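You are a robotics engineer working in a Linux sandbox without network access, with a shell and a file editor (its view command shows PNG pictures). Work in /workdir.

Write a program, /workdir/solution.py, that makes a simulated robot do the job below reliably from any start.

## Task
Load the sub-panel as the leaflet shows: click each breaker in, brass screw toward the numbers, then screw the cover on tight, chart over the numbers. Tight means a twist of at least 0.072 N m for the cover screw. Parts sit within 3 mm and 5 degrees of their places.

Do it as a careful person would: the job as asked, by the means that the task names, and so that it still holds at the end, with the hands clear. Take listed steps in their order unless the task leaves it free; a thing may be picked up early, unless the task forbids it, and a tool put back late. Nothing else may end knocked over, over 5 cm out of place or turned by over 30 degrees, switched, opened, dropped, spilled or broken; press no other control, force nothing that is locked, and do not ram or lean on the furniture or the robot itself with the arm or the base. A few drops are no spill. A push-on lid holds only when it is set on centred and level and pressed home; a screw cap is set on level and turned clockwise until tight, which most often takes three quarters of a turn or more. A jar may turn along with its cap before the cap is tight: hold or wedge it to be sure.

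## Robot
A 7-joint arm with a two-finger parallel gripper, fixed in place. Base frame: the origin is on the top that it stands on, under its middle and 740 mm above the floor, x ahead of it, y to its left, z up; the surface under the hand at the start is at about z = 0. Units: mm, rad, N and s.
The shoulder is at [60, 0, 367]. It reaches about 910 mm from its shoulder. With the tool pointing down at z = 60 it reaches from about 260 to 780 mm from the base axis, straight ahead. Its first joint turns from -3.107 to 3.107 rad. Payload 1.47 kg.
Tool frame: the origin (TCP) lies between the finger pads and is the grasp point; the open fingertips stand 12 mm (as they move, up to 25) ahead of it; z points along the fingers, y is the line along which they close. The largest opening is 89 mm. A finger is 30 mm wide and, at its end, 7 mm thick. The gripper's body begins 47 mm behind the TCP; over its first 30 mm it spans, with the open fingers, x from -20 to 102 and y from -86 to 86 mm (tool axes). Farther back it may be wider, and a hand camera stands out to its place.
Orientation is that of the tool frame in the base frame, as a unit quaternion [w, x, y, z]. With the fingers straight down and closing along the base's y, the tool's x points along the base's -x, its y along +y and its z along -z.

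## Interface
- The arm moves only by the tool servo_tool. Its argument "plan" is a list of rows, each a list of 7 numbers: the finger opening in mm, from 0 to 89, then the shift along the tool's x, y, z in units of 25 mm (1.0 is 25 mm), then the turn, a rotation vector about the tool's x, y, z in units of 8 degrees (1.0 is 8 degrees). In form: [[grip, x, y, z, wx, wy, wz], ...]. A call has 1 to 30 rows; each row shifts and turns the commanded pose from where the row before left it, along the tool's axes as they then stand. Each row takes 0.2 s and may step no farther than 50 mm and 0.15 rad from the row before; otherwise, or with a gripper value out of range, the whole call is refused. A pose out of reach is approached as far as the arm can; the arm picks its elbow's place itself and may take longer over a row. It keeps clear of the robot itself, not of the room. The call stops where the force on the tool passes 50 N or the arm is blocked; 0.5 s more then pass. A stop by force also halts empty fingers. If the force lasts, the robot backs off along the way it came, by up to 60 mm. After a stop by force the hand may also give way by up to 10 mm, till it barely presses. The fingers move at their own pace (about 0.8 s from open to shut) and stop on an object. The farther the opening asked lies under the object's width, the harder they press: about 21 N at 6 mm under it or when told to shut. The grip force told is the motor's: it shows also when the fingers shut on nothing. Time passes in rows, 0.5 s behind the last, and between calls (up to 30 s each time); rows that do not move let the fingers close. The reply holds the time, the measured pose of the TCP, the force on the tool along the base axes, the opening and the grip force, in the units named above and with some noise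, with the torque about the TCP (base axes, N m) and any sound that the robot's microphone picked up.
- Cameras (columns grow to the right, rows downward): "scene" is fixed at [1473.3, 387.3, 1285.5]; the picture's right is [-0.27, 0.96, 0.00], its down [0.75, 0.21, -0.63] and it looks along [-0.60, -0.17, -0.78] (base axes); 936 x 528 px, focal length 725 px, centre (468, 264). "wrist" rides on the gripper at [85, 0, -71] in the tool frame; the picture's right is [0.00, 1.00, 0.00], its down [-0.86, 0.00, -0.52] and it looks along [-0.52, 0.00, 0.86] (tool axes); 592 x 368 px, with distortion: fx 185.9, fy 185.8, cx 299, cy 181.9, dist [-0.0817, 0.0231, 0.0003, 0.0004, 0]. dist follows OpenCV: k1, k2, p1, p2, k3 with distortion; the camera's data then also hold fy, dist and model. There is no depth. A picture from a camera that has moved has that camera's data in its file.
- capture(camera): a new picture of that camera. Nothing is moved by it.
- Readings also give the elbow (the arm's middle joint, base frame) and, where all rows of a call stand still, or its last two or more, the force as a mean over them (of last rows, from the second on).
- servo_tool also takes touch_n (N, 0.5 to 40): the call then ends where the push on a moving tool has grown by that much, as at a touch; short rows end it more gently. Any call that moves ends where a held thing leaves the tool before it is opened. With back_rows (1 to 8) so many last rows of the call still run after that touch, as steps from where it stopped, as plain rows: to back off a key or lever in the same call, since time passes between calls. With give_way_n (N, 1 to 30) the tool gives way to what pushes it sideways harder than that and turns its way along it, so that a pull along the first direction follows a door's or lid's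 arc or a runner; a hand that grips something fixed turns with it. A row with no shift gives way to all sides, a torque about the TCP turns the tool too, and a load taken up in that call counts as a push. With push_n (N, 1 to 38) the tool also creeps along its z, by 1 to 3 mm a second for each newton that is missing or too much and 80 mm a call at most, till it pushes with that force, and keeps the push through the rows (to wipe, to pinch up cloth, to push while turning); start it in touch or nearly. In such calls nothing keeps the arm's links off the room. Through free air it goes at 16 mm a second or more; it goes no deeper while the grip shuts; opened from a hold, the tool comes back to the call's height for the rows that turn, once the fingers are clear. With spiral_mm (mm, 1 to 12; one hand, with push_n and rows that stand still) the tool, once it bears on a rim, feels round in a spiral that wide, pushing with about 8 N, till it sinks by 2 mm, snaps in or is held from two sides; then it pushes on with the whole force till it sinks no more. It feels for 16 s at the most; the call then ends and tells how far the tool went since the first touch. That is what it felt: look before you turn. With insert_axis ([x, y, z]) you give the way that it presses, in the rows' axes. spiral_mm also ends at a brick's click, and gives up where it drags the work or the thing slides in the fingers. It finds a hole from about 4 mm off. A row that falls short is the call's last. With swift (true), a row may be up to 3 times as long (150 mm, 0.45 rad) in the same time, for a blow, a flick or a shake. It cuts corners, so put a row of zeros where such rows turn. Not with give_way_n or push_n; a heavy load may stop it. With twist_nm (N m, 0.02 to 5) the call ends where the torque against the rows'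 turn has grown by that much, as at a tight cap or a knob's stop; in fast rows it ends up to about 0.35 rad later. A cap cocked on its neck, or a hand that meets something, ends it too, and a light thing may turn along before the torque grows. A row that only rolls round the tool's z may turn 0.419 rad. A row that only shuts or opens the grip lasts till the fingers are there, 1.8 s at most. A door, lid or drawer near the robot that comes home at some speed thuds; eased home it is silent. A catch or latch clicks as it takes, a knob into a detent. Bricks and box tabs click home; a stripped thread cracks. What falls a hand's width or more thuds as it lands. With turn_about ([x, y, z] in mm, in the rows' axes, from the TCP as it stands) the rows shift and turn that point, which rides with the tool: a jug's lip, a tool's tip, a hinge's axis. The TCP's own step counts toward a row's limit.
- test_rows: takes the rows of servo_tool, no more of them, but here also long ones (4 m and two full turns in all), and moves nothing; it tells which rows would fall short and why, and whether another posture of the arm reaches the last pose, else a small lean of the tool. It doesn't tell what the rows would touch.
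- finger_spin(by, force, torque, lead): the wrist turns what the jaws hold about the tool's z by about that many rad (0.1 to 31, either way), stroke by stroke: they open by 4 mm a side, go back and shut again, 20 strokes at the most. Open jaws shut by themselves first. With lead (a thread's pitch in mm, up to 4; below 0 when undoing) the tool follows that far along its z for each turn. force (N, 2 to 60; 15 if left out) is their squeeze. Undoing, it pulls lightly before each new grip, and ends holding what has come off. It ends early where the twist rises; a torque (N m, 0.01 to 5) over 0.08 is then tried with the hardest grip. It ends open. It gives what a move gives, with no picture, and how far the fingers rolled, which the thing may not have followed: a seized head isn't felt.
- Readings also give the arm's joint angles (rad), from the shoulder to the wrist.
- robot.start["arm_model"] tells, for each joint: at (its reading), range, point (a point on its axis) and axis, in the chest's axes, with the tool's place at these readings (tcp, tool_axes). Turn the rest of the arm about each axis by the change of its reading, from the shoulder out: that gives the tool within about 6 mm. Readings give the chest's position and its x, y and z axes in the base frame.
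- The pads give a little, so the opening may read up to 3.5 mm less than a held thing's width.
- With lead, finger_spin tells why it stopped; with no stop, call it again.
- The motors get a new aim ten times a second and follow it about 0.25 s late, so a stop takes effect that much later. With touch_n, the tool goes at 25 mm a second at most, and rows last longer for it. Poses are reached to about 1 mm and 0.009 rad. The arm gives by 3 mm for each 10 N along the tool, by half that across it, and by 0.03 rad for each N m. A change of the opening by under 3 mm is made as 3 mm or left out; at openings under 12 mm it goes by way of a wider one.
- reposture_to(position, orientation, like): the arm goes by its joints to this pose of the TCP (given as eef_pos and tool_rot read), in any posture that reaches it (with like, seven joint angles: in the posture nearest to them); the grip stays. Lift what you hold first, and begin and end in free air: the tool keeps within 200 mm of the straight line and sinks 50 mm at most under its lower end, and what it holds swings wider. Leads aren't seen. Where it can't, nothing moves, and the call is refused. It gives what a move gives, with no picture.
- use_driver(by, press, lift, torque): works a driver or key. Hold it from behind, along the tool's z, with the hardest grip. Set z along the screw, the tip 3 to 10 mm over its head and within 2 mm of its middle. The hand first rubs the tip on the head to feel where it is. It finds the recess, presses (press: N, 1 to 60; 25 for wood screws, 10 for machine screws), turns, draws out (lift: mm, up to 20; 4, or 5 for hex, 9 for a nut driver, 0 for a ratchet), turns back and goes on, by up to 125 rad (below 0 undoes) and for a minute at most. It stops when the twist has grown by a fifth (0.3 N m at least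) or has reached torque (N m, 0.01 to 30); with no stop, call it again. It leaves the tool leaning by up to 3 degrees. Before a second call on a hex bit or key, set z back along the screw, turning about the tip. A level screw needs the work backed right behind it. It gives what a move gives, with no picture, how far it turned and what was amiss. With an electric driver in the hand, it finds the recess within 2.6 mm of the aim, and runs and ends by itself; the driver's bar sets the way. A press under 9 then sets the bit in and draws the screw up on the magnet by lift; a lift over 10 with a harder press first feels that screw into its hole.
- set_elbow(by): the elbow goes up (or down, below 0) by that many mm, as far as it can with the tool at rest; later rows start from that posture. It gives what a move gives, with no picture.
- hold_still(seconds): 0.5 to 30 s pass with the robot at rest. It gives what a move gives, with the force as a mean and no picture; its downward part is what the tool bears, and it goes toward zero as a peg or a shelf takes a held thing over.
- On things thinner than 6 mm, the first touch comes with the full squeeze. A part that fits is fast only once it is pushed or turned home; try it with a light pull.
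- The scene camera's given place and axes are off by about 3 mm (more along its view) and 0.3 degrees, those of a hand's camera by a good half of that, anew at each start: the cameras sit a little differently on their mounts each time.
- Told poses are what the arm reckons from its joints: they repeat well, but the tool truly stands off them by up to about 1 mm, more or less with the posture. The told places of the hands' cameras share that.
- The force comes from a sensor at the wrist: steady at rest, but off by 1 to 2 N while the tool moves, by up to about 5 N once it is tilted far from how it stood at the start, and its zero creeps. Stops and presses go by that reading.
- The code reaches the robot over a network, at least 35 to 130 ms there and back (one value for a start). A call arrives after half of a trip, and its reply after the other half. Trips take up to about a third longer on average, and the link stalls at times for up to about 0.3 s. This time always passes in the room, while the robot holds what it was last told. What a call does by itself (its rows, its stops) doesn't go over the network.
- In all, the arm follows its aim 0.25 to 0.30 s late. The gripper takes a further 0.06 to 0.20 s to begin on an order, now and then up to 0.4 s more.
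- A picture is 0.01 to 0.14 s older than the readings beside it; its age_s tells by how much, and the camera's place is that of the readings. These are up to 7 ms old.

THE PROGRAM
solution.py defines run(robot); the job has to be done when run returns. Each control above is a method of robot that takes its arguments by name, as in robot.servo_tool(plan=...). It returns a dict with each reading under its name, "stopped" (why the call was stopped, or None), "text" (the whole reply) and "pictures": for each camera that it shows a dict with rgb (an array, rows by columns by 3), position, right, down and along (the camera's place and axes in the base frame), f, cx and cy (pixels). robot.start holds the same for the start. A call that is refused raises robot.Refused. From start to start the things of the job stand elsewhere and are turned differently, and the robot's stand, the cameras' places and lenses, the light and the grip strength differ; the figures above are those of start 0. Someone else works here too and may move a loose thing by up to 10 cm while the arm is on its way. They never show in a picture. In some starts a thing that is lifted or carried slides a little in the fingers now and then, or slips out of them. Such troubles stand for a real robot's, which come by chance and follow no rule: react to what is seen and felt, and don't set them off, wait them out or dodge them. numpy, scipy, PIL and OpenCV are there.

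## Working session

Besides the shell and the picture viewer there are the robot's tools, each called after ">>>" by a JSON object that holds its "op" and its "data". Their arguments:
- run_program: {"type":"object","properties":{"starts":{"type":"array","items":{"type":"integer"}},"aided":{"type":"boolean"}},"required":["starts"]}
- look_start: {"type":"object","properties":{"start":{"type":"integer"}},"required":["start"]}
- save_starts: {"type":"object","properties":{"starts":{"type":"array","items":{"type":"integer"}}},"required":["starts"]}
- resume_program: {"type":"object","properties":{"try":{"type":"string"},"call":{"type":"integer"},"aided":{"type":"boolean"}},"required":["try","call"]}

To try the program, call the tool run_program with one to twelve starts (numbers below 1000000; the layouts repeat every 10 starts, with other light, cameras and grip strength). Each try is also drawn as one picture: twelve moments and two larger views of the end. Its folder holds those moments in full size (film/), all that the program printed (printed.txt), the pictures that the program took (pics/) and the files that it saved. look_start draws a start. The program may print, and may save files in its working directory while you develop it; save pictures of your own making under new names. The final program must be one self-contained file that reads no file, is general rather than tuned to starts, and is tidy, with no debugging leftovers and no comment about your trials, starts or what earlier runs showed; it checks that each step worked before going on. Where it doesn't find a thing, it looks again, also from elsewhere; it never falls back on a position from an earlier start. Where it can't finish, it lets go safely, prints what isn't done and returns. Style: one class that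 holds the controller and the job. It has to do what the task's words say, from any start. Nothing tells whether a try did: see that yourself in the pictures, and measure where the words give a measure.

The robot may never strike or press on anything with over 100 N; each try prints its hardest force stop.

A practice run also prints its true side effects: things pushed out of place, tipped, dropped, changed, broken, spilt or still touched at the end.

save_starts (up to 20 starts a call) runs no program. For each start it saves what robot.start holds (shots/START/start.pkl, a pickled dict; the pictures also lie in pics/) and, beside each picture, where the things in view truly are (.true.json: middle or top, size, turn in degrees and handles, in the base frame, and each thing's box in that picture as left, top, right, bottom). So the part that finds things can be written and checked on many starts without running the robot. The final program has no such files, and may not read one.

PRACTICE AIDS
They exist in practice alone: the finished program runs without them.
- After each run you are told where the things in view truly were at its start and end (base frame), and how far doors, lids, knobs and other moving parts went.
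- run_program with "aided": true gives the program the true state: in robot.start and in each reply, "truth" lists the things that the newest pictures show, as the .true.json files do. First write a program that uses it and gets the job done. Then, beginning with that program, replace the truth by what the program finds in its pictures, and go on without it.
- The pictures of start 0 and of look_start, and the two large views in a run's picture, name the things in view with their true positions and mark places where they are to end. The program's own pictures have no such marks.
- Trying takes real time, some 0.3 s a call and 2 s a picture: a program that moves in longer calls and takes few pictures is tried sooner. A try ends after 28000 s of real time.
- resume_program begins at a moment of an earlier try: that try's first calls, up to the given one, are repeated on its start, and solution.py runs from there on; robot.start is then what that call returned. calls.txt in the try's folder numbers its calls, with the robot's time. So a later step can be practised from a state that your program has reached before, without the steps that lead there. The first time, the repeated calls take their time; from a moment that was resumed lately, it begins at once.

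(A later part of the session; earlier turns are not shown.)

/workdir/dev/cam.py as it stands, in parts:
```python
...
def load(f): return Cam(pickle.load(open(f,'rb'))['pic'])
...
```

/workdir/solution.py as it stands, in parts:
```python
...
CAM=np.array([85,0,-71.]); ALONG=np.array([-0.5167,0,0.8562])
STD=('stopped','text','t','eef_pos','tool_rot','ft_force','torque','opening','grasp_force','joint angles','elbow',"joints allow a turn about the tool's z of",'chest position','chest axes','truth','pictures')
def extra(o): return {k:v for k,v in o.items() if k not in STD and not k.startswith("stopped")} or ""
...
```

```bash
mkdir -p /workdir/src && cd /workdir && cat > src/a_head.py <<'EOF'
"""Loads the sub-panel: clicks the breakers in, lays the cover on and screws it tight.

Lengths are in mm and angles in rad. A pose is a 4 x 4 matrix in the base frame; a box is a row
(x0, x1, y0, y1, z0, z1) in the frame of the thing that it belongs to.
"""
from itertools import product
from types import SimpleNamespace

import cv2
import numpy as np
from scipy.spatial.transform import Rotation

X, Y, Z = np.eye(3)
DEG = np.pi / 180

# The robot: its first joint's axis, the camera in the tool frame, and its own stand.
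BASE = np.array([60.0, 0, 0])
EYE = np.array([85.0, 0, -71])
STAND = [(-137, 140, -132, 218, 68, 102), (-100, 100, -100, 100, 0, 68),
         (5, 118, -58, 58, 100, 420), (-150, -60, 120, 210, 100, 1200)]

# Panel frame: x from slot 1 to slot 10, the numbers on the -y side, z up from the table.
ORDER = "red yellow yellow blue red blue yellow blue red blue".split()
SLOTS = (np.arange(10) - 4.5) * 25.6
FLOOR, RIM, LUG = 16.5, 66.0, 93.3
PANEL = [(-165, 165, -105, -103, 0, RIM), (-165, 165, 103, 105, 0, RIM),
         (-165, -163, -105, 105, 0, RIM), (163, 165, -105, 105, 0, RIM)]

# Breaker frame: as the panel's when seated, from the middle of its foot. Body, head, toggle.
BREAKER = [(-12.5, 12.5, -37.5, 37.5, 0, 46.5), (-12.5, 12.5, -21.25, 21.25, 46.5, 63.5),
           (-4.5, 4.5, 2.5, 11.5, 63.5, 73)]

# Cover frame: as the panel's when screwed on, from the middle of its upper face.
KNOB = 149.0
COVER = [(-168, 168, -108, 108, -2, 0), (-160, -138, -11, 11, 0, 24), (138, 160, -11, 11, 0, 24)]

# Leaflet frame: x along the board, which leans back toward +y.
LEAFLET = [(-212, 212, -98 + 0.58 * z, 98, z, z + 27) for z in range(0, 265, 27)]


def unit(vector):
    return np.asarray(vector, float) / np.linalg.norm(vector, axis=-1, keepdims=True)


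def shift(*offset):
    pose = np.eye(4)
    pose[:3, 3] = np.ravel(offset)
    return pose


def turn(rotation_vector):
    pose = np.eye(4)
    pose[:3, :3] = Rotation.from_rotvec(rotation_vector).as_matrix()
    return pose


def flat(position, heading):
    """A pose with z up and x toward the heading."""
    return shift(position) @ turn(Z * heading)


def downward(position, heading, lean=0.0):
    """A tool pose: camera toward the heading, fingers down and leaning toward that side."""
    return flat(position, heading) @ turn(X * np.pi) @ turn(Y * lean)


def carry(pose, points):
    """Points given in the frame of a pose (or of each of many poses), in the outer frame."""
    points = np.asarray(points, float)
    origin = pose[..., :3, 3] if points.ndim == 1 else pose[..., None, :3, 3]
    return points @ np.swapaxes(pose[..., :3, :3], -1, -2) + origin


def inverse(pose):
    return np.linalg.inv(pose)


def bearing(vector):
    return np.arctan2(np.asarray(vector)[..., 1], np.asarray(vector)[..., 0])


def angle_between(first, second):
    return Rotation.from_matrix(first[:3, :3].T @ second[:3, :3]).magnitude()


def fingertip(opening):
    """How far the fingertips stand ahead of the TCP."""
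    return float(np.interp(opening, [0, 8, 20, 30, 45, 60, 75, 89],
                           [24.2, 25, 25.3, 24.9, 23.8, 21.3, 17.2, 12.2]))


def finger_balls(opening):
    """Balls (x, y, z, radius) that fill the finger on the tool's +y side; the blade comes first."""
    y, z = opening / 2, fingertip(opening)
    blade = [(x, y + 3.5, z - back, 3.5) for back in (3.5, 14, 26) for x in (-11.5, 0, 11.5)]
    links = [(x, y + out, z - back, 9) for out, back in ((11, 45), (25, 61)) for x in (-6, 6)]
    return np.array(blade + links + [(0, 45 + 0.33 * opening, -48 - 0.25 * opening, 12)])


def hand_balls(opening):
    """Balls that fill the whole hand; the first 18 are the two blades."""
    left = finger_balls(opening)
    right = left * [1, -1, 1, 1]
    body = [(0, -30, -67, 21), (0, 0, -67, 21), (0, 30, -67, 21), (0, -15, -105, 37),
            (0, 15, -105, 37), (0, 0, -140, 44), (92, 0, -82, 19), (68, 0, -106, 9),
            (48, 0, -126, 9), (-42, 0, -106, 19), (-42, 0, -124, 19), (0, 0, -180, 46),
            (0, 0, -215, 46), (0, 0, -247, 50)]
    return np.vstack([left[:9], right[:9], left[9:], right[9:], body])


def box_balls(boxes, radius):
    """Balls that roughly fill the boxes."""
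    balls = []
    for box in np.reshape(boxes, (-1, 3, 2)):
        inset = np.minimum(radius, (box[:, 1] - box[:, 0]) / 2)
        steps = [np.linspace(low + d, high - d, int(np.ceil((high - low) / (2 * radius))))
                 for (low, high), d in zip(box, inset)]
        balls += [(*point, inset.min()) for point in product(*steps)]
    return np.array(balls)


class Setback(Exception):
    """A step did not work."""


class SubPanelJob:
    """The controller and the job."""

    def __init__(self, robot):
        self.robot = robot
        start = robot.start
        model = start["arm_model"]
        chest = shift(start["chest position"])
        chest[:3, :3] = np.transpose(start["chest axes"])
        tool = shift(model["tcp"])
        tool[:3, :3] = Rotation.from_matrix(np.transpose(model["tool_axes"])).as_matrix()
        self.home = SimpleNamespace(
            joints=np.array(model["at"]), points=carry(chest, model["point"]),
            axes=unit(np.array(model["axis"]) @ chest[:3, :3].T), tool=chest @ tool)
        self.limits = np.array(model["range"]) + [0.1, -0.1]
        self.limits[1, 0] = -0.4
        self.note(start)
        self.aim = self.pose.copy()
        self.grip = float(start["opening"])
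        self.load = np.zeros((0, 4))
        self.mount = np.eye(4)
        self.white = None
        self.wood = None
        self.panel = self.cover = self.leaflet = self.driver = None
        self.breakers = []
        self.filled = 0

EOF
cat > src/b_motion.py <<'EOF'
    # ------------------------------------------------------------------ kinematics and clearance

    def forward(self, joints):
        """Tool poses, joint points and joint axes for many postures."""
        count = len(joints)
        rotation, offset = np.tile(np.eye(3), (count, 1, 1)), np.zeros((count, 3))
        points, axes = np.zeros((count, 7, 3)), np.zeros((count, 7, 3))
        change = (joints - self.home.joints)[:, :, None, None]
        for i, (point, axis) in enumerate(zip(self.home.points, self.home.axes)):
            points[:, i], axes[:, i] = rotation @ point + offset, rotation @ axis
            cross = np.cross(np.eye(3), axis)
            rotation = rotation @ (np.eye(3) + np.sin(change[:, i]) * cross
                                   + (1 - np.cos(change[:, i])) * (cross @ cross))
            offset = points[:, i] - rotation @ point
        moved = np.tile(np.eye(4), (count, 1, 1))
        moved[:, :3, :3], moved[:, :3, 3] = rotation, offset
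        return moved @ self.home.tool, points, axes

    def solve(self, poses, seeds, wrap=False):
        """Postures near the seeds that reach the poses with the elbow high, and which ones do."""
        joints = np.array(seeds, float)
        miss = np.ones(len(joints))
        todo = np.arange(len(joints))
        for _ in range(45):
            tool, points, axes = self.forward(joints[todo])
            slant = poses[todo, :3, :3] @ np.swapaxes(tool[:, :3, :3], 1, 2)
            error = np.hstack([(poses[todo, :3, 3] - tool[:, :3, 3]) / 300,
                               Rotation.from_matrix(slant).as_rotvec()])
            miss[todo] = np.linalg.norm(error, axis=1)
            effect = np.concatenate([np.cross(axes, tool[:, None, :3, 3] - points) / 300, axes], 2)
            pull = (effect @ error[..., None])[..., 0]
            pull[:, 2] -= 2e-4 * joints[todo, 2]
            pinned = ((joints[todo] <= self.limits[:, 0]) & (pull < 0)
                      | (joints[todo] >= self.limits[:, 1]) & (pull > 0))
            damping = (2e-4 + 0.02 * miss[todo, None] ** 2 + 1e3 * pinned) + 2e-4 * np.eye(7)[2]
            normal = effect @ np.swapaxes(effect, 1, 2) + damping[..., None] * np.eye(7)
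            step = np.linalg.solve(normal, pull[..., None])[..., 0]
            size = np.abs(step).max(axis=1)
            moved = joints[todo] + step * np.minimum(1, 0.5 / (size + 1e-9))[:, None]
            if wrap:
                moved[:, 6] = (moved[:, 6] + np.pi) % (2 * np.pi) - np.pi
            joints[todo] = np.clip(moved, *self.limits.T)
            todo = todo[size > 2e-3]
            if not len(todo):
                break
        return joints, miss < 3e-3

    def strain(self, joints):
        """How awkward postures are: elbow aside, wrist flipped, a joint near its stop."""
        room = np.minimum(joints - self.limits[:, 0], self.limits[:, 1] - joints)
        return (1.5 * np.abs(joints[:, 2]) + 0.7 * (joints[:, 5] < 0.15)
                + 3 * np.clip(0.25 - room, 0, None).sum(axis=1))

    def postures(self, poses, near=None):
        """The best posture for each pose and its cost, which is infinite where there is none."""
        poses = np.reshape(poses, (-1, 4, 4))
        near = self.joints if near is None else near
        wrists = [(0, 1.0), (1.5, 1.1), (-1.5, 1.1), (2.5, -0.7), (-2.5, -0.7)]
        goals = np.repeat(poses, len(wrists), axis=0)
        seeds = np.tile([(0, 0.5, 0, 1.9, roll, bend, 0) for roll, bend in wrists], (len(poses), 1))
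        seeds[:, 0] = bearing(carry(goals, -247 * Z) - BASE)
        left = np.swapaxes(self.forward(seeds)[0], 1, 2)[:, :3, :3] @ goals[:, :3, :3]
        seeds[:, 6] = np.arctan2(left[:, 1, 0] - left[:, 0, 1], left[:, 0, 0] + left[:, 1, 1])
        joints, reached = self.solve(goals, seeds, wrap=True)
        cost = self.strain(joints) + 0.15 * np.abs(joints - near).sum(axis=1)
        cost[~reached | (self.arm_room(joints) < 5)] = np.inf
        best = np.arange(len(poses)) * len(wrists) + cost.reshape(len(poses), -1).argmin(axis=1)
        return joints[best], cost[best]

    def obstacles(self, without=()):
        """Everything known to stand in the room, as (pose, boxes)."""
        things = [self.panel, self.leaflet, self.cover, self.driver, *self.breakers]
        return [(np.eye(4), STAND)] + [(thing.pose, thing.boxes) for thing in things
                                       if thing and not any(thing is other for other in without)]

    def distance(self, points, without=()):
        """How far the points are from the nearest obstacle, the table aside."""
        least = np.full(points.shape[:-1], np.inf)
        for pose, boxes in self.obstacles(without):
            local = (points - pose[:3, 3]) @ pose[:3, :3]
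            for box in np.reshape(boxes, (-1, 3, 2)):
                outside = np.maximum(np.maximum(box[:, 0] - local, local - box[:, 1]), 0)
                least = np.minimum(least, np.einsum("...i,...i", outside, outside))
        return np.sqrt(least)

    def hand_room(self, poses, opening, without=(), load=None):
        """The least gap round the hand and its load. Only blades and load may near the table."""
        hand = hand_balls(opening)
        balls = hand if load is None else np.vstack([hand, load])
        centres = carry(np.reshape(poses, (-1, 4, 4)), balls[:, :3])
        gaps = self.distance(centres, without) - balls[:, 3]
        above = centres[:, 18:len(hand), 2] - hand[18:, 3]
        return np.minimum(gaps.min(axis=1), above.min(axis=1))

    def arm_room(self, joints):
        """The least gap round the wrist and the forearm."""
        _, points, axes = self.forward(joints)
        centres = points[:, 4, None] - np.array([0, 70, 140, 210, 280])[:, None] * axes[:, 4, None]
        gaps = np.minimum(self.distance(centres), centres[..., 2]) - [58, 50, 46, 46, 50]
        return gaps.min(axis=1)

    # ------------------------------------------------------------------------------------ motion

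    def note(self, reply):
        self.reply = reply
        self.pose = shift(reply["eef_pos"])
        self.pose[:3, :3] = Rotation.from_quat(np.roll(reply["tool_rot"], -1)).as_matrix()
        self.joints = np.array(reply["joint angles"], float)
        self.opening = float(reply["opening"])
        return reply

    def rows(self, start, goal, step, swing):
        """Even rows along the straight way from one pose to another."""
        way = goal[:3, 3] - start[:3, 3]
        spin = Rotation.from_matrix(start[:3, :3].T @ goal[:3, :3]).as_rotvec()
        count = int(np.ceil(max(np.linalg.norm(way) / step, np.linalg.norm(spin) / swing, 1)))
        return [[self.grip, *(way @ (start @ turn(spin * i / count))[:3, :3] / count / 25).tolist(),
                 *(spin / count / (8 * DEG)).tolist()] for i in range(count)]

    def move(self, *goals, step=40.0, swing=0.13, touch=None):
        """Goes straight through the goals. With touch, tells whether a touch ended the move."""
        start, plan = self.aim, []
        for before, goal in zip((start, *goals), goals):
            plan += self.rows(before, goal, step, swing)
        options = {"touch_n": touch} if touch else {}
        for first in range(0, len(plan), 30):
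            reply = self.note(self.robot.servo_tool(plan=plan[first:first + 30], **options))
            if reply["stopped"]:
                self.aim = self.pose.copy()
                if touch and "as much as was asked" in reply["stopped"]:
                    return True
                raise Setback(f"the arm was stopped: {reply['stopped']}")
        self.aim = goals[-1].copy()
        if np.linalg.norm(self.pose[:3, 3] - self.aim[:3, 3]) > 3:
            self.rest()
            if np.linalg.norm(self.pose[:3, 3] - self.aim[:3, 3]) > 8:
                self.aim = self.pose.copy()
                raise Setback("the arm fell short")
        return False

    def settle(self, goal, within=0.45, step=40.0):
        """Moves to the goal and takes out what the readings show to be left."""
        self.move(goal, step=step)
        for _ in range(4):
            if (np.linalg.norm(self.pose[:3, 3] - goal[:3, 3]) < within
                    and angle_between(self.pose, goal) < 0.007):
                break
            self.aim = self.pose.copy()
            self.move(goal)

    def rest(self, seconds=0.5):
        """Stands still; gives the mean force on the tool."""
        return np.array(self.note(self.robot.hold_still(seconds=seconds))["mean force"])

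    def set_grip(self, opening):
        self.grip = float(opening)
        self.note(self.robot.servo_tool(plan=[[self.grip, 0, 0, 0, 0, 0, 0]]))

    def press(self, force, axis=Z, rows=4, **options):
        """Pushes along an axis of the tool with that force."""
        reply = self.note(self.robot.servo_tool(
            plan=[[self.grip, 0, 0, 0, 0, 0, 0]] * rows, push_n=float(force),
            insert_axis=unit(axis).tolist(), **options))
        self.aim = self.pose.copy()
        if not reply["stopped"]:
            self.aim = self.pose @ shift(unit(axis) * 0.3 * force)
        return reply

    def sweep(self, start, goal):
        """Postures along the straight way in joint space."""
        return np.linspace(start, goal, int(np.abs(goal - start).max() / 0.05) + 2)

    def route(self, goal, joints, without):
        """Heights to rise by before and to sink by after a free swing to the goal, and its ends."""
        rises = np.array([0.0, 40, 80, 130, 190, 260, 340])
        ends = []
        for pose, seed in ((self.pose, self.joints), (goal, joints)):
            raised = np.array([shift(Z * rise) @ pose for rise in rises])
            found, reached = self.solve(raised, np.tile(seed, (len(rises), 1)))
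            found[0], reached[0] = seed, True
            room = self.hand_room(raised, self.grip, without, self.load)
            reached &= np.logical_and.accumulate(room >= min(room[0], 6) - 1)
            ends.append([end for end, good in zip(zip(rises, found, room), reached) if good])
        for (rise, first, near), (sink, last, far) in sorted(
                product(*ends), key=lambda pair: pair[0][0] + pair[1][0]):
            way = self.sweep(first, last)
            tools = self.forward(way)[0]
            lowest = carry(tools, np.vstack([hand_balls(self.grip), self.load])[:, :3])[..., 2].min()
            if (lowest > 20 and self.hand_room(tools, self.grip, without, self.load).min() > 18
                    and self.arm_room(way).min() > 5):
                return rise, way, sink
        raise Setback("no free way there")

    def travel(self, goal, joints=None, without=()):
        """Takes the hand to a pose in free air, over whatever stands in between."""
        if joints is None:
            (joints,), (cost,) = self.postures(goal)
            if not np.isfinite(cost):
                raise Setback("a pose is out of reach")
        rise, way, sink = self.route(goal, joints, without)
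        if rise:
            self.move(shift(Z * rise) @ self.aim)
        tools = self.forward(way)[0]
        tools[-1] = shift(Z * sink) @ goal
        at = 0
        while at < len(way) - 1:
            end = len(way) - 1
            while end > at + 1 and np.abs(tools[at:end + 1, :3, 3] - np.linspace(
                    tools[at, :3, 3], tools[end, :3, 3], end + 1 - at)).max() > 45:
                end -= 1
            try:
                reply = self.note(self.robot.reposture_to(
                    position=tools[end, :3, 3].tolist(), like=way[end].tolist(),
                    orientation=np.roll(Rotation.from_matrix(tools[end, :3, :3]).as_quat(), 1).tolist()))
                self.aim = self.pose.copy() if reply["stopped"] else tools[end]
                if reply["stopped"]:
                    raise Setback(f"the arm was stopped: {reply['stopped']}")
            except self.robot.Refused:
                self.move(*tools[at + 1:end + 1])
            at = end
        if sink:
            self.move(goal)

EOF
cat > dev/collect.py <<'EOF'
import pickle
def run(robot):
    j=SubPanelJob(robot); T={}
    def snap(name,cam='wrist'):
        o=robot.capture(camera=cam)
        for t in o['truth']: T[(t['name'],tuple(t['centre']))]=t
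        pickle.dump({'pic':dict(o['pictures'][cam]),'truth':o['truth'],'pose':j.pose,'opening':j.opening,'q':j.joints},open(name+'.pkl','wb'))
    j.move(shift(Z*max(0,370-j.pose[2,3]))@j.aim)
    for i,(r,az,lean) in enumerate([(430,-75,12),(450,-40,12),(450,-5,12),(450,30,12),(600,28,32),(600,-10,32)]):
        j.travel(downward(BASE+[r*np.cos(az*DEG),r*np.sin(az*DEG),340],az*DEG,lean*DEG)); snap(f'sv{i}')
        if i==0: snap('scene','scene')
    def get(n): return [t for t in T.values() if n in t['name']]
    P=lambda t,z:flat([*t['centre'][:2],z],t['yaw']*DEG)
    j.panel=SimpleNamespace(pose=P(get('grey')[0],0),boxes=PANEL); j.leaflet=SimpleNamespace(pose=P(get('leaflet')[0],0),boxes=LEAFLET)
    j.cover=SimpleNamespace(pose=P(get('l cover')[0],18),boxes=COVER)
    def look(name,target,dist,heads,leans=(0,15,30,-20,45,60),opening=89):
        C=[]
        for h in heads:
            for l in leans:
                R=downward([0,0,0],h,l*DEG); d=R[:3,:3]@unit([-0.36,0,1]); C.append((shift(target-d*dist-R[:3,:3]@EYE)@R,abs(l-10)/30))
        Ts=np.array([c[0] for c in C]); q,c=j.postures(Ts); c=c+[x[1] for x in C]; c[j.hand_room(Ts,opening)<15]=np.inf; c[Ts[:,2,3]<105]=np.inf
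        k=c.argmin()
        if not np.isfinite(c[k]): print('no view',name); return
        try:
            j.travel(Ts[k],q[k])
            if j.grip!=opening: j.set_grip(opening)
            snap(name); print(name,'dq',np.abs(j.joints-q[k]).max().round(2),'t',j.reply['t'])
        except Setback as e: print(name,e)
    c=carry(j.panel.pose,[0,0,30]); az=bearing(c-BASE)
    for i,(dh,d) in enumerate([(-130,220),(-45,170),(45,260),(130,190)]): look(f'pan{i}',c,d,[az+dh*DEG],(0,))
    H=np.arange(0,360,30)*DEG
    look('cov0',carry(j.cover.pose,[0,0,0]),300,H); look('cov1',carry(j.cover.pose,[0,0,0]),220,H)
    look('drv0',np.array(get('driver')[0]['centre']),220,H)
    for i,t in enumerate(sorted(get('breaker'),key=lambda t:bearing(t['centre']))):
        if i%2==0 or t['tilt']<45: look(f'brk{i}',np.array(t['centre']),200,H)
    for i,t in enumerate(get('cover screw')): look(f'scr{i}',np.array(t['centre']),190,H,opening=24)
    pickle.dump(list(T.values()),open('truth.pkl','wb'))
EOF
cat src/a_head.py src/b_motion.py dev/collect.py > solution.py; python - <<'EOF'
import sys,pickle,time; sys.path.insert(0,'/workdir')
from solution import *
j=SubPanelJob(SimpleNamespace(start=pickle.load(open('/workdir/shots/0/start.pkl','rb'))))
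rs=np.random.RandomState(0)
Ts=np.array([downward([rs.uniform(250,700),rs.uniform(-300,300),rs.uniform(30,200)],rs.uniform(0,6.28),rs.uniform(-.8,.8)) for i in range(200)])
t=time.time(); q,c=j.postures(Ts); print(time.time()-t,np.isfinite(c).mean(),np.percentile(c[np.isfinite(c)],[10,50,90]))
t=time.time(); q,c=j.postures(Ts[0]); print(time.time()-t)
for r in (140,170,200,230,700,710,720): print(r,*j.postures(downward([60+r,0,30],0.3)))
EOF
```

```text
0.11430883407592773 0.95 [0.54041106 0.89189104 1.60568903]
0.0034074783325195312
140 [[-0.24036172  0.35812073  0.0553131   2.84114215 -2.81262286  0.06051298
   2.32486883]] [2.03490968]
170 [[-0.20610972  0.38129789  0.00302147  2.76271123 -2.67439182  0.00283224
   2.17132762]] [1.53359868]
200 [[-0.32433954  0.38124704  0.00919748  2.76289419 -2.19142782  0.0044617
   1.57586917]] [1.54085139]
230 [[-3.21302836e-01  3.82698574e-01 -5.19883637e-03  2.75846357e+00
  -1.80752557e+00 -1.76631438e-03  1.18163992e+00]] [1.53950477]
700 [[-1.50440319e-04  1.27816702e+00  3.39213931e-05  8.77331936e-01
  -5.30493382e-05  9.86254338e-01 -2.99855415e-01]] [1.00367291]
710 [[-1.45215781e-04  1.35987356e+00  3.23473988e-05  7.22706976e-01
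  -4.01953946e-05  1.05917299e+00 -2.99863820e-01]] [1.05005843]
720 [[-1.59659329e-04  1.55365692e+00  1.81420591e-04  3.61043937e-01
  -1.74498863e-04  1.22640411e+00 -2.99848096e-01]] [inf]
```

```bash
cd /workdir && python - <<'EOF'
s=open('src/b_motion.py').read()
s=s.replace('''elbow aside, wrist flipped, a joint near its stop."""''','''elbow aside, wrist flipped or straight, a joint near its stop."""''')
s=s.replace('''        return (1.5 * np.abs(joints[:, 2]) + 0.7 * (joints[:, 5] < 0.15)
                + 3 * np.clip(0.25 - room, 0, None).sum(axis=1))''','''        straight = np.exp(-(joints[:, 5] / 0.3) ** 2) * (0.4 + np.abs(joints[:, 4]))
        return (1.5 * np.abs(joints[:, 2]) + 0.5 * np.clip(np.abs(joints[:, 4]) - 1.6, 0, None)
                + straight + 3 * np.clip(0.25 - room, 0, None).sum(axis=1))''')
s=s.replace("wrists = [(0, 1.0), (1.5, 1.1), (-1.5, 1.1), (2.5, -0.7), (-2.5, -0.7)]","wrists = [(0, 1.0), (1.5, 1.1), (-1.5, 1.1), (0, -0.6), (2.8, 0.6), (-2.8, 0.6)]")
open('src/b_motion.py','w').write(s)
EOF
cat src/a_head.py src/b_motion.py dev/collect.py > solution.py; python - <<'EOF'
import sys,pickle,time; sys.path.insert(0,'/workdir')
from solution import *
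np.set_printoptions(precision=2,suppress=True)
j=SubPanelJob(SimpleNamespace(start=pickle.load(open('/workdir/shots/0/start.pkl','rb'))))
for r in (140,170,200,230,280,330): print(r,*j.postures(downward([60+r,0,30],0.3)))
for h in (150,170,180): print(h,*j.postures(downward([500,0,30],h*DEG)))
EOF
```

```text
140 [[ 1.33  1.62 -1.    3.02 -1.   -1.56  1.13]] [4.46]
170 [[-0.27  0.38  0.03  2.78 -2.57  0.02  2.02]] [4.3]
200 [[-0.32  0.38  0.01  2.76 -2.19  0.    1.58]] [3.73]
230 [[ 0.    0.33 -0.    3.01  0.   -0.19 -0.3 ]] [1.75]
280 [[ 0.    0.35 -0.    2.86  0.   -0.07 -0.3 ]] [1.38]
330 [[ 0.    0.4  -0.    2.7   0.    0.04 -0.3 ]] [1.21]
150 [[-0.    0.56 -0.    2.32 -0.    0.26 -2.62]] [1.31]
170 [[ 0.32  0.59 -0.26  2.3   0.49  0.31  2.95]] [2.1]
180 [[ 0.16  0.57 -0.13  2.31  0.25  0.27  2.95]] [1.79]
```

>>> {"op": "run_program", "data": {"starts": [20,21,22,23,24,25,26,27,28,29], "aided": true}}

```text
start 20: the program ran to its end; ended at 60 s after 52 calls; force stops 0; side effects: none; picture: runs/018_start20/film.png
truly, at the start (base frame, mm): grey sub-panel middle [605.0, 89.0, 33.0], turned 45.0 degrees; sub-panel cover middle [741.0, 437.0, 29.0], turned 119.0 degrees; twenty amp breaker middle [294.0, -316.0, 12.0], turned -46.0 degrees; ground fault breaker middle [362.0, -12.0, 12.0], turned 56.0 degrees; ground fault breaker middle [339.0, 141.0, 12.0], turned 40.0 degrees; fifteen amp breaker middle [460.0, 206.0, 12.0], turned 157.0 degrees; twenty amp breaker middle [530.0, -163.0, 12.0], turned 58.0 degrees; fifteen amp breaker middle [357.0, -209.0, 12.0], turned -41.0 degrees; ground fault breaker middle [185.0, -74.0, 37.0], turned -30.0 degrees; fifteen amp breaker middle [268.0, 62.0, 12.0], turned 53.0 degrees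; twenty amp breaker middle [463.0, -264.0, 12.0], turned 166.0 degrees; fifteen amp breaker middle [343.0, -111.0, 37.0], turned 43.0 degrees; cover screw middle [436.0, -345.0, 4.0], turned -75.0 degrees; cover screw middle [408.0, 82.0, 4.0], turned 0.0 degrees; leaflet middle [277.0, 314.0, 133.0], turned 43.0 degrees
truly, at the end (base frame, mm): grey sub-panel middle [605.0, 89.0, 33.0], turned 45.0 degrees; sub-panel cover middle [741.0, 437.0, 29.0], turned 119.0 degrees; twenty amp breaker middle [294.0, -316.0, 12.0], turned -46.0 degrees; ground fault breaker middle [362.0, -12.0, 12.0], turned 56.0 degrees; ground fault breaker middle [339.0, 141.0, 12.0], turned 40.0 degrees; fifteen amp breaker middle [460.0, 206.0, 12.0], turned 157.0 degrees; twenty amp breaker middle [530.0, -163.0, 12.0], turned 58.0 degrees; fifteen amp breaker middle [357.0, -209.0, 12.0], turned -41.0 degrees; ground fault breaker middle [185.0, -74.0, 37.0], turned -30.0 degrees; fifteen amp breaker middle [268.0, 62.0, 12.0], turned 53.0 degrees; twenty amp breaker middle [463.0, -264.0, 12.0], turned 166.0 degrees; fifteen amp breaker middle [343.0, -111.0, 37.0], turned 43.0 degrees; cover screw middle [436.0, -345.0, 4.0], turned -75.0 degrees; cover screw middle [408.0, 82.0, 4.0], turned 0.0 degrees; leaflet middle [277.0, 314.0, 133.0], turned 43.0 degrees; cross screwdriver middle [727.0, -30.0, 15.0], turned 51.0 degrees
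pan0 dq 0.01 t 19.9
pan1 dq 0.0 t 22.4
pan2 dq 0.0 t 25.1
pan3 dq 0.01 t 27.7
cov0 dq 0.03 t 31.3
cov1 dq 0.03 t 32.5
drv0 dq 0.01 t 34.4
brk0 dq 0.04 t 37.9
brk2 dq 0.01 t 40.0
brk3 dq 0.15 t 45.6
brk4 dq 0.03 t 47.2
brk6 dq 0.06 t 48.6
brk8 dq 0.07 t 50.0
scr0 dq 0.0 t 57.4
scr1 dq 0.09 t 60.2

start 21: the program ran to its end; ended at 60 s after 49 calls; force stops 0; side effects: none; picture: runs/018_start21/film.png
truly, at the start (base frame, mm): grey sub-panel middle [576.0, 122.0, 33.0], turned 45.0 degrees; sub-panel cover middle [741.0, 464.0, 29.0], turned 154.0 degrees; twenty amp breaker middle [301.0, -309.0, 12.0], turned 114.0 degrees; ground fault breaker middle [335.0, 136.0, 12.0], turned -14.0 degrees; ground fault breaker middle [459.0, -141.0, 12.0], turned -6.0 degrees; fifteen amp breaker middle [295.0, 29.0, 12.0], turned -134.0 degrees; twenty amp breaker middle [294.0, -142.0, 12.0], turned -121.0 degrees; fifteen amp breaker middle [501.0, -211.0, 12.0], turned -21.0 degrees; ground fault breaker middle [379.0, -45.0, 12.0], turned 98.0 degrees; fifteen amp breaker middle [407.0, 221.0, 12.0], turned -42.0 degrees; twenty amp breaker middle [434.0, -279.0, 12.0], turned 157.0 degrees; fifteen amp breaker middle [207.0, -191.0, 12.0], turned -160.0 degrees; cover screw middle [227.0, 121.0, 4.0], turned 38.0 degrees; leaflet middle [278.0, 366.0, 133.0], turned 42.0 degrees
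truly, at the end (base frame, mm): grey sub-panel middle [576.0, 122.0, 33.0], turned 45.0 degrees; sub-panel cover middle [741.0, 464.0, 29.0], turned 154.0 degrees; twenty amp breaker middle [301.0, -309.0, 12.0], turned 114.0 degrees; ground fault breaker middle [335.0, 136.0, 12.0], turned -14.0 degrees; ground fault breaker middle [459.0, -141.0, 12.0], turned -6.0 degrees; fifteen amp breaker middle [295.0, 29.0, 12.0], turned -134.0 degrees; twenty amp breaker middle [294.0, -142.0, 12.0], turned -121.0 degrees; fifteen amp breaker middle [501.0, -211.0, 12.0], turned -21.0 degrees; ground fault breaker middle [379.0, -45.0, 12.0], turned 98.0 degrees; fifteen amp breaker middle [407.0, 221.0, 12.0], turned -42.0 degrees; twenty amp breaker middle [434.0, -279.0, 12.0], turned 157.0 degrees; fifteen amp breaker middle [207.0, -191.0, 12.0], turned -160.0 degrees; cover screw middle [260.0, -248.0, 4.0], turned -46.0 degrees
pan0 dq 0.01 t 21.9
pan1 dq 0.01 t 24.4
pan2 dq 0.02 t 27.0
pan3 dq 0.0 t 29.5
cov0 dq 0.02 t 32.0
cov1 dq 0.02 t 34.1
drv0 dq 0.0 t 37.8
brk0 dq 0.1 t 41.2
brk2 dq 0.02 t 43.2
brk4 dq 0.02 t 44.4
brk6 dq 0.02 t 49.1
brk8 dq 0.03 t 50.6
scr0 dq 0.14 t 56.0
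scr1 dq 0.16 t 60.1

start 22: the program ran to its end; ended at 52 s after 49 calls; force stops 0; side effects: none; picture: runs/018_start22/film.png
truly, at the start (base frame, mm): grey sub-panel middle [534.0, -184.0, 33.0], turned 95.0 degrees; sub-panel cover middle [895.0, -140.0, 26.0], turned -66.0 degrees; twenty amp breaker middle [3.0, -406.0, 12.0], turned 94.0 degrees; ground fault breaker middle [131.0, -453.0, 12.0], turned -86.0 degrees; ground fault breaker middle [331.0, -164.0, 12.0], turned -37.0 degrees; fifteen amp breaker middle [201.0, -141.0, 37.0], turned 0.0 degrees; twenty amp breaker middle [196.0, -43.0, 12.0], turned 3.0 degrees; fifteen amp breaker middle [217.0, -337.0, 12.0], turned 174.0 degrees; ground fault breaker middle [211.0, -234.0, 12.0], turned 177.0 degrees; fifteen amp breaker middle [331.0, -282.0, 12.0], turned 125.0 degrees; twenty amp breaker middle [107.0, -329.0, 37.0], turned 91.0 degrees; fifteen amp breaker middle [295.0, -401.0, 12.0], turned 2.0 degrees; cover screw middle [76.0, -205.0, 4.0], turned -54.0 degrees; cover screw middle [29.0, -321.0, 4.0], turned 131.0 degrees; leaflet middle [379.0, 129.0, 133.0], turned 0.0 degrees
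truly, at the end (base frame, mm): grey sub-panel middle [534.0, -184.0, 33.0], turned 95.0 degrees; sub-panel cover middle [895.0, -140.0, 26.0], turned -66.0 degrees; twenty amp breaker middle [3.0, -406.0, 12.0], turned 94.0 degrees; ground fault breaker middle [131.0, -453.0, 12.0], turned -86.0 degrees; ground fault breaker middle [331.0, -164.0, 12.0], turned -37.0 degrees; fifteen amp breaker middle [201.0, -141.0, 37.0], turned 0.0 degrees; twenty amp breaker middle [196.0, -43.0, 12.0], turned 3.0 degrees; fifteen amp breaker middle [217.0, -337.0, 12.0], turned 174.0 degrees; ground fault breaker middle [211.0, -234.0, 12.0], turned 177.0 degrees; fifteen amp breaker middle [331.0, -282.0, 12.0], turned 125.0 degrees; twenty amp breaker middle [107.0, -329.0, 37.0], turned 91.0 degrees; fifteen amp breaker middle [295.0, -401.0, 12.0], turned 2.0 degrees; cover screw middle [29.0, -321.0, 4.0], turned 131.0 degrees
pan0 dq 0.02 t 19.1
pan1 dq 0.01 t 21.6
pan2 dq 0.01 t 24.2
pan3 dq 0.02 t 26.8
cov0 dq 0.04 t 29.0
cov1 dq 0.07 t 30.2
drv0 dq 0.01 t 34.1
brk0 dq 0.03 t 37.7
brk2 dq 0.07 t 38.9
brk4 dq 0.01 t 40.3
brk6 dq 0.01 t 42.3
brk7 dq 0.02 t 44.0
brk8 dq 0.02 t 45.3
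scr0 dq 0.05 t 50.6
scr1 dq 0.16 t 52.0

start 23: the program ran to its end; ended at 63 s after 50 calls; force stops 0; side effects: none; picture: runs/018_start23/film.png
truly, at the start (base frame, mm): grey sub-panel middle [605.0, 18.0, 33.0], turned 45.0 degrees; sub-panel cover middle [812.0, 270.0, 29.0], turned -58.0 degrees; twenty amp breaker middle [510.0, -275.0, 12.0], turned -71.0 degrees; ground fault breaker middle [326.0, -431.0, 12.0], turned -120.0 degrees; ground fault breaker middle [354.0, -70.0, 12.0], turned -60.0 degrees; fifteen amp breaker middle [216.0, -258.0, 37.0], turned 130.0 degrees; twenty amp breaker middle [440.0, 138.0, 12.0], turned 77.0 degrees; fifteen amp breaker middle [289.0, -316.0, 12.0], turned -51.0 degrees; ground fault breaker middle [444.0, -151.0, 12.0], turned -24.0 degrees; fifteen amp breaker middle [339.0, 62.0, 12.0], turned 105.0 degrees; twenty amp breaker middle [450.0, -382.0, 12.0], turned -84.0 degrees; fifteen amp breaker middle [326.0, -214.0, 12.0], turned -38.0 degrees; cover screw middle [397.0, 5.0, 4.0], turned -72.0 degrees; leaflet middle [319.0, 293.0, 133.0], turned 46.0 degrees
truly, at the end (base frame, mm): grey sub-panel middle [605.0, 18.0, 33.0], turned 45.0 degrees; sub-panel cover middle [812.0, 270.0, 29.0], turned -58.0 degrees; twenty amp breaker middle [510.0, -275.0, 12.0], turned -71.0 degrees; ground fault breaker middle [326.0, -431.0, 12.0], turned -120.0 degrees; ground fault breaker middle [354.0, -70.0, 12.0], turned -60.0 degrees; fifteen amp breaker middle [216.0, -258.0, 37.0], turned 130.0 degrees; twenty amp breaker middle [440.0, 138.0, 12.0], turned 77.0 degrees; fifteen amp breaker middle [289.0, -316.0, 12.0], turned -51.0 degrees; ground fault breaker middle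 [444.0, -151.0, 12.0], turned -24.0 degrees; fifteen amp breaker middle [339.0, 62.0, 12.0], turned 105.0 degrees; twenty amp breaker middle [450.0, -382.0, 12.0], turned -84.0 degrees; fifteen amp breaker middle [326.0, -214.0, 12.0], turned -38.0 degrees; cover screw middle [397.0, 5.0, 4.0], turned -72.0 degrees; leaflet middle [319.0, 293.0, 133.0], turned 46.0 degrees; cross screwdriver middle [753.0, -54.0, 15.0], turned 41.0 degrees
pan0 dq 0.01 t 22.5
pan1 dq 0.01 t 25.2
pan2 dq 0.02 t 28.2
pan3 dq 0.03 t 30.9
cov0 dq 0.01 t 34.5
cov1 dq 0.01 t 35.9
drv0 dq 0.01 t 38.3
brk0 dq 0.02 t 42.3
brk1 dq 0.09 t 47.1
brk2 dq 0.01 t 48.6
brk4 dq 0.04 t 50.5
brk6 dq 0.03 t 51.9
brk8 dq 0.02 t 54.5
scr0 dq 0.02 t 60.4
scr1 dq 0.02 t 62.5

start 24: the program ran to its end; ended at 49 s after 46 calls; force stops 0; side effects: none; picture: runs/018_start24/film.png
truly, at the start (base frame, mm): grey sub-panel middle [573.0, 119.0, 33.0], turned 44.0 degrees; sub-panel cover middle [756.0, 476.0, 29.0], turned 44.0 degrees; twenty amp breaker middle [357.0, -172.0, 12.0], turned -21.0 degrees; ground fault breaker middle [260.0, 35.0, 12.0], turned -55.0 degrees; ground fault breaker middle [213.0, -181.0, 12.0], turned 135.0 degrees; fifteen amp breaker middle [545.0, -181.0, 12.0], turned 171.0 degrees; twenty amp breaker middle [465.0, -92.0, 12.0], turned -134.0 degrees; fifteen amp breaker middle [437.0, -143.0, 37.0], turned 43.0 degrees; ground fault breaker middle [472.0, 278.0, 12.0], turned 179.0 degrees; fifteen amp breaker middle [380.0, -20.0, 12.0], turned -93.0 degrees; twenty amp breaker middle [256.0, -293.0, 12.0], turned 67.0 degrees; fifteen amp breaker middle [295.0, -83.0, 12.0], turned -115.0 degrees; cover screw middle [320.0, -161.0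, 4.0], turned 163.0 degrees; cover screw middle [323.0, 156.0, 4.0], turned -24.0 degrees
truly, at the end (base frame, mm): grey sub-panel middle [573.0, 119.0, 33.0], turned 44.0 degrees; sub-panel cover middle [756.0, 476.0, 29.0], turned 44.0 degrees; twenty amp breaker middle [357.0, -172.0, 12.0], turned -21.0 degrees; ground fault breaker middle [260.0, 35.0, 12.0], turned -55.0 degrees; ground fault breaker middle [213.0, -181.0, 12.0], turned 135.0 degrees; fifteen amp breaker middle [545.0, -181.0, 12.0], turned 171.0 degrees; twenty amp breaker middle [465.0, -92.0, 12.0], turned -134.0 degrees; fifteen amp breaker middle [437.0, -143.0, 37.0], turned 43.0 degrees; ground fault breaker middle [472.0, 278.0, 12.0], turned 179.0 degrees; fifteen amp breaker middle [380.0, -20.0, 12.0], turned -93.0 degrees; twenty amp breaker middle [256.0, -293.0, 12.0], turned 67.0 degrees; fifteen amp breaker middle [295.0, -83.0, 12.0], turned -115.0 degrees; cover screw middle [320.0, -161.0, 4.0], turned 163.0 degrees; cross screwdriver middle [699.0, 13.0, 15.0], turned 55.0 degrees
pan0 dq 0.01 t 17.8
pan1 dq 0.0 t 20.5
pan2 dq 0.04 t 23.1
pan3 dq 0.01 t 25.7
cov0 dq 0.01 t 28.4
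cov1 dq 0.01 t 29.7
drv0 dq 0.02 t 31.4
brk0 dq 0.02 t 35.3
brk2 dq 0.01 t 36.8
brk4 dq 0.0 t 38.8
brk6 dq 0.02 t 39.8
brk8 dq 0.09 t 42.2
scr0 dq 0.02 t 46.0
scr1 dq 0.16 t 49.3

start 25: the program ran to its end; ended at 51 s after 46 calls; force stops 0; side effects: none; picture: runs/018_start25/film.png
truly, at the start (base frame, mm): grey sub-panel middle [605.0, 18.0, 33.0], turned 45.0 degrees; sub-panel cover middle [749.0, 326.0, 29.0], turned -46.0 degrees; twenty amp breaker middle [352.0, -429.0, 12.0], turned -29.0 degrees; ground fault breaker middle [348.0, -80.0, 12.0], turned 35.0 degrees; ground fault breaker middle [523.0, -220.0, 12.0], turned -58.0 degrees; fifteen amp breaker middle [365.0, 57.0, 12.0], turned -159.0 degrees; twenty amp breaker middle [473.0, -348.0, 12.0], turned -48.0 degrees; fifteen amp breaker middle [281.0, -356.0, 12.0], turned 49.0 degrees; ground fault breaker middle [564.0, 250.0, 12.0], turned 46.0 degrees; fifteen amp breaker middle [489.0, 187.0, 12.0], turned 54.0 degrees; twenty amp breaker middle [429.0, -272.0, 12.0], turned 132.0 degrees; fifteen amp breaker middle [349.0, -241.0, 12.0], turned 121.0 degrees; cover screw middle [413.0, 87.0, 4.0], turned -174.0 degrees; cross screwdriver middle [682.0, -121.0, 15.0], turned 38.0 degrees
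truly, at the end (base frame, mm): grey sub-panel middle [605.0, 18.0, 33.0], turned 45.0 degrees; sub-panel cover middle [749.0, 326.0, 29.0], turned -46.0 degrees; twenty amp breaker middle [352.0, -429.0, 12.0], turned -29.0 degrees; ground fault breaker middle [348.0, -80.0, 12.0], turned 35.0 degrees; ground fault breaker middle [523.0, -220.0, 12.0], turned -58.0 degrees; fifteen amp breaker middle [365.0, 57.0, 12.0], turned -159.0 degrees; twenty amp breaker middle [473.0, -348.0, 12.0], turned -48.0 degrees; fifteen amp breaker middle [281.0, -356.0, 12.0], turned 49.0 degrees; ground fault breaker middle [564.0, 250.0, 12.0], turned 46.0 degrees; fifteen amp breaker middle [489.0, 187.0, 12.0], turned 54.0 degrees; twenty amp breaker middle [429.0, -272.0, 12.0], turned 132.0 degrees; fifteen amp breaker middle [349.0, -241.0, 12.0], turned 121.0 degrees; cover screw middle [180.0, -256.0, 4.0], turned -9.0 degrees
pan0 dq 0.02 t 19.5
pan1 dq 0.01 t 22.0
pan2 dq 0.02 t 24.7
pan3 dq 0.03 t 27.3
cov0 dq 0.01 t 30.2
cov1 dq 0.01 t 31.4
drv0 dq 0.01 t 33.3
brk0 dq 0.01 t 36.8
brk2 dq 0.02 t 38.2
brk4 dq 0.02 t 39.6
brk6 dq 0.03 t 42.1
brk8 dq 0.02 t 44.1
scr0 dq 0.01 t 47.0
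scr1 dq 0.29 t 50.4

start 26: the program ran to its end; ended at 57 s after 51 calls; force stops 0; side effects: none; picture: runs/018_start26/film.png
truly, at the start (base frame, mm): grey sub-panel middle [603.0, 31.0, 33.0], turned 43.0 degrees; sub-panel cover middle [792.0, 365.0, 29.0], turned 153.0 degrees; twenty amp breaker middle [512.0, -278.0, 12.0], turned 16.0 degrees; ground fault breaker middle [246.0, -252.0, 12.0], turned 144.0 degrees; ground fault breaker middle [477.0, -163.0, 37.0], turned 119.0 degrees; fifteen amp breaker middle [338.0, 26.0, 12.0], turned 94.0 degrees; twenty amp breaker middle [349.0, -464.0, 12.0], turned 53.0 degrees; fifteen amp breaker middle [417.0, -108.0, 12.0], turned 35.0 degrees; ground fault breaker middle [503.0, 195.0, 12.0], turned -75.0 degrees; fifteen amp breaker middle [217.0, -49.0, 12.0], turned -95.0 degrees; twenty amp breaker middle [444.0, -358.0, 12.0], turned -11.0 degrees; fifteen amp breaker middle [390.0, -231.0, 12.0], turned 121.0 degrees; cover screw middle [325.0, -375.0, 4.0], turned 61.0 degrees; cover screw middle [314.0, -174.0, 4.0], turned 130.0 degrees; leaflet middle [320.0, 269.0, 133.0], turned 41.0 degrees; cross screwdriver middle [700.0, -116.0, 15.0], turned 59.0 degrees
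truly, at the end (base frame, mm): grey sub-panel middle [603.0, 31.0, 33.0], turned 43.0 degrees; sub-panel cover middle [792.0, 365.0, 29.0], turned 153.0 degrees; twenty amp breaker middle [512.0, -278.0, 12.0], turned 16.0 degrees; ground fault breaker middle [246.0, -252.0, 12.0], turned 144.0 degrees; ground fault breaker middle [477.0, -163.0, 37.0], turned 119.0 degrees; fifteen amp breaker middle [338.0, 26.0, 12.0], turned 94.0 degrees; twenty amp breaker middle [349.0, -464.0, 12.0], turned 53.0 degrees; fifteen amp breaker middle [417.0, -108.0, 12.0], turned 35.0 degrees; ground fault breaker middle [503.0, 195.0, 12.0], turned -75.0 degrees; fifteen amp breaker middle [217.0, -49.0, 12.0], turned -95.0 degrees; twenty amp breaker middle [444.0, -358.0, 12.0], turned -11.0 degrees; fifteen amp breaker middle [390.0, -231.0, 12.0], turned 121.0 degrees; cover screw middle [325.0, -375.0, 4.0], turned 61.0 degrees; cover screw middle [314.0, -174.0, 4.0], turned 130.0 degrees; cross screwdriver middle [700.0, -116.0, 15.0], turned 59.0 degrees; leaflet middle [320.0, 269.0, 133.0], turned 41.0 degrees
pan0 dq 0.01 t 19.2
pan1 dq 0.01 t 21.8
pan2 dq 0.02 t 24.4
pan3 dq 0.03 t 27.0
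cov0 dq 0.03 t 31.4
cov1 dq 0.02 t 32.6
drv0 dq 0.01 t 35.4
brk0 dq 0.02 t 39.7
brk2 dq 0.01 t 41.8
brk4 dq 0.01 t 43.0
brk5 dq 0.06 t 45.1
brk6 dq 0.09 t 46.3
brk8 dq 0.06 t 49.3
scr0 dq 0.01 t 54.1
scr1 dq 0.03 t 56.5

start 27: the program ran to its end; ended at 59 s after 52 calls; force stops 0; side effects: none; picture: runs/018_start27/film.png
truly, at the start (base frame, mm): grey sub-panel middle [600.0, 30.0, 33.0], turned 42.0 degrees; sub-panel cover middle [833.0, 232.0, 29.0], turned 131.0 degrees; twenty amp breaker middle [439.0, -351.0, 12.0], turned 99.0 degrees; ground fault breaker middle [294.0, -276.0, 37.0], turned 50.0 degrees; ground fault breaker middle [547.0, -203.0, 37.0], turned 52.0 degrees; fifteen amp breaker middle [442.0, -145.0, 12.0], turned 36.0 degrees; twenty amp breaker middle [279.0, 20.0, 12.0], turned 52.0 degrees; fifteen amp breaker middle [472.0, -249.0, 37.0], turned 43.0 degrees; ground fault breaker middle [531.0, 241.0, 12.0], turned -11.0 degrees; fifteen amp breaker middle [263.0, -323.0, 12.0], turned 52.0 degrees; twenty amp breaker middle [538.0, -301.0, 12.0], turned 13.0 degrees; fifteen amp breaker middle [346.0, -197.0, 12.0], turned -85.0 degrees; cover screw middle [413.0, 58.0, 4.0], turned -159.0 degrees; cover screw middle [333.0, -363.0, 4.0], turned -164.0 degrees; cross screwdriver middle [673.0, -111.0, 15.0], turned 42.0 degrees; leaflet middle [305.0, 271.0, 133.0], turned 46.0 degrees
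truly, at the end (base frame, mm): grey sub-panel middle [600.0, 30.0, 33.0], turned 42.0 degrees; sub-panel cover middle [833.0, 232.0, 29.0], turned 131.0 degrees; twenty amp breaker middle [439.0, -351.0, 12.0], turned 99.0 degrees; ground fault breaker middle [294.0, -276.0, 37.0], turned 50.0 degrees; ground fault breaker middle [547.0, -203.0, 37.0], turned 52.0 degrees; fifteen amp breaker middle [442.0, -145.0, 12.0], turned 36.0 degrees; twenty amp breaker middle [279.0, 20.0, 12.0], turned 52.0 degrees; fifteen amp breaker middle [472.0, -249.0, 37.0], turned 43.0 degrees; ground fault breaker middle [531.0, 241.0, 12.0], turned -11.0 degrees; fifteen amp breaker middle [263.0, -323.0, 12.0], turned 52.0 degrees; twenty amp breaker middle [538.0, -301.0, 12.0], turned 13.0 degrees; fifteen amp breaker middle [346.0, -197.0, 12.0], turned -85.0 degrees; cover screw middle [333.0, -363.0, 4.0], turned -164.0 degrees; cross screwdriver middle [673.0, -111.0, 15.0], turned 42.0 degrees
pan0 dq 0.03 t 22.0
pan1 dq 0.01 t 24.5
pan2 dq 0.04 t 27.3
pan3 dq 0.02 t 29.9
cov0 dq 0.02 t 33.1
cov1 dq 0.01 t 34.4
drv0 dq 0.01 t 37.0
brk0 dq 0.14 t 40.8
brk1 dq 0.07 t 42.0
brk2 dq 0.04 t 43.6
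brk4 dq 0.01 t 44.9
brk5 dq 0.02 t 46.2
brk6 dq 0.02 t 48.1
brk8 dq 0.03 t 51.3
scr0 dq 0.02 t 55.1
scr1 dq 0.04 t 58.8

start 28: the program ran to its end; ended at 54 s after 49 calls; force stops 0; side effects: none; picture: runs/018_start28/film.png
truly, at the start (base frame, mm): grey sub-panel middle [614.0, 119.0, 33.0], turned -44.0 degrees; sub-panel cover middle [817.0, 369.0, 28.0], turned -69.0 degrees; twenty amp breaker middle [360.0, -431.0, 12.0], turned 105.0 degrees; ground fault breaker middle [576.0, -258.0, 12.0], turned -72.0 degrees; ground fault breaker middle [343.0, -240.0, 12.0], turned -86.0 degrees; fifteen amp breaker middle [292.0, -51.0, 37.0], turned 24.0 degrees; twenty amp breaker middle [447.0, -358.0, 12.0], turned 43.0 degrees; fifteen amp breaker middle [511.0, -253.0, 12.0], turned 107.0 degrees; ground fault breaker middle [248.0, -330.0, 12.0], turned -123.0 degrees; fifteen amp breaker middle [425.0, -138.0, 12.0], turned 16.0 degrees; twenty amp breaker middle [568.0, -82.0, 12.0], turned -42.0 degrees; fifteen amp breaker middle [474.0, 6.0, 12.0], turned 76.0 degrees; cover screw middle [345.0, 104.0, 4.0], turned -150.0 degrees; cover screw middle [532.0, -163.0, 3.0], turned 178.0 degrees; leaflet middle [291.0, 239.0, 133.0], turned 49.0 degrees
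truly, at the end (base frame, mm): grey sub-panel middle [614.0, 119.0, 33.0], turned -44.0 degrees; sub-panel cover middle [817.0, 369.0, 28.0], turned -69.0 degrees; twenty amp breaker middle [360.0, -431.0, 12.0], turned 105.0 degrees; ground fault breaker middle [576.0, -258.0, 12.0], turned -72.0 degrees; ground fault breaker middle [343.0, -240.0, 12.0], turned -86.0 degrees; fifteen amp breaker middle [292.0, -51.0, 37.0], turned 24.0 degrees; twenty amp breaker middle [447.0, -358.0, 12.0], turned 43.0 degrees; fifteen amp breaker middle [511.0, -253.0, 12.0], turned 107.0 degrees; ground fault breaker middle [248.0, -330.0, 12.0], turned -123.0 degrees; fifteen amp breaker middle [425.0, -138.0, 12.0], turned 16.0 degrees; twenty amp breaker middle [568.0, -82.0, 12.0], turned -42.0 degrees; fifteen amp breaker middle [474.0, 6.0, 12.0], turned 76.0 degrees; cover screw middle [345.0, 104.0, 4.0], turned -150.0 degrees; cover screw middle [532.0, -163.0, 3.0], turned 178.0 degrees; leaflet middle [291.0, 239.0, 133.0], turned 49.0 degrees; cross screwdriver middle [700.0, -100.0, 15.0], turned 41.0 degrees
pan0 dq 0.01 t 21.8
pan1 dq 0.0 t 24.3
pan2 dq 0.01 t 26.9
pan3 dq 0.02 t 29.5
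cov0 dq 0.03 t 31.8
cov1 dq 0.01 t 33.8
drv0 dq 0.02 t 35.6
brk0 dq 0.01 t 39.1
brk2 dq 0.02 t 41.4
brk4 dq 0.01 t 43.4
brk6 dq 0.01 t 45.7
brk7 dq 0.08 t 47.1
brk8 dq 0.01 t 49.0
scr0 dq 0.02 t 51.7
scr1 dq 0.04 t 53.4

start 29: the program ran to its end; ended at 54 s after 47 calls; force stops 0; side effects: none; picture: runs/018_start29/film.png
truly, at the start (base frame, mm): grey sub-panel middle [534.0, 88.0, 33.0], turned 45.0 degrees; sub-panel cover middle [795.0, 377.0, 26.0], turned 123.0 degrees; twenty amp breaker middle [278.0, -340.0, 12.0], turned -122.0 degrees; ground fault breaker middle [128.0, -190.0, 12.0], turned -123.0 degrees; ground fault breaker middle [518.0, -191.0, 12.0], turned 81.0 degrees; fifteen amp breaker middle [305.0, -200.0, 12.0], turned -133.0 degrees; twenty amp breaker middle [298.0, -41.0, 12.0], turned -81.0 degrees; fifteen amp breaker middle [339.0, 128.0, 12.0], turned -48.0 degrees; ground fault breaker middle [195.0, 42.0, 12.0], turned -98.0 degrees; fifteen amp breaker middle [452.0, 252.0, 12.0], turned 133.0 degrees; twenty amp breaker middle [431.0, -264.0, 12.0], turned 112.0 degrees; fifteen amp breaker middle [398.0, -104.0, 12.0], turned 147.0 degrees; cover screw middle [391.0, -201.0, 4.0], turned 32.0 degrees; cross screwdriver middle [659.0, -26.0, 15.0], turned 53.0 degrees
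truly, at the end (base frame, mm): grey sub-panel middle [534.0, 88.0, 33.0], turned 45.0 degrees; sub-panel cover middle [795.0, 377.0, 26.0], turned 123.0 degrees; twenty amp breaker middle [278.0, -340.0, 12.0], turned -122.0 degrees; ground fault breaker middle [128.0, -190.0, 12.0], turned -123.0 degrees; ground fault breaker middle [518.0, -191.0, 12.0], turned 81.0 degrees; fifteen amp breaker middle [305.0, -200.0, 12.0], turned -133.0 degrees; twenty amp breaker middle [298.0, -41.0, 12.0], turned -81.0 degrees; fifteen amp breaker middle [339.0, 128.0, 12.0], turned -48.0 degrees; ground fault breaker middle [195.0, 42.0, 12.0], turned -98.0 degrees; fifteen amp breaker middle [452.0, 252.0, 12.0], turned 133.0 degrees; twenty amp breaker middle [431.0, -264.0, 12.0], turned 112.0 degrees; fifteen amp breaker middle [398.0, -104.0, 12.0], turned 147.0 degrees; cover screw middle [391.0, -201.0, 4.0], turned 32.0 degrees; cover screw middle [220.0, -209.0, 4.0], turned -87.0 degrees
pan0 dq 0.01 t 19.7
pan1 dq 0.01 t 22.1
pan2 dq 0.05 t 24.8
pan3 dq 0.01 t 27.3
cov0 dq 0.01 t 29.6
cov1 dq 0.02 t 31.8
drv0 dq 0.02 t 35.4
brk0 dq 0.05 t 39.1
brk2 dq 0.02 t 41.2
brk4 dq 0.0 t 43.1
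brk6 dq 0.04 t 46.5
brk8 dq 0.02 t 48.1
scr0 dq 0.01 t 52.6
scr1 dq 0.06 t 54.0
```

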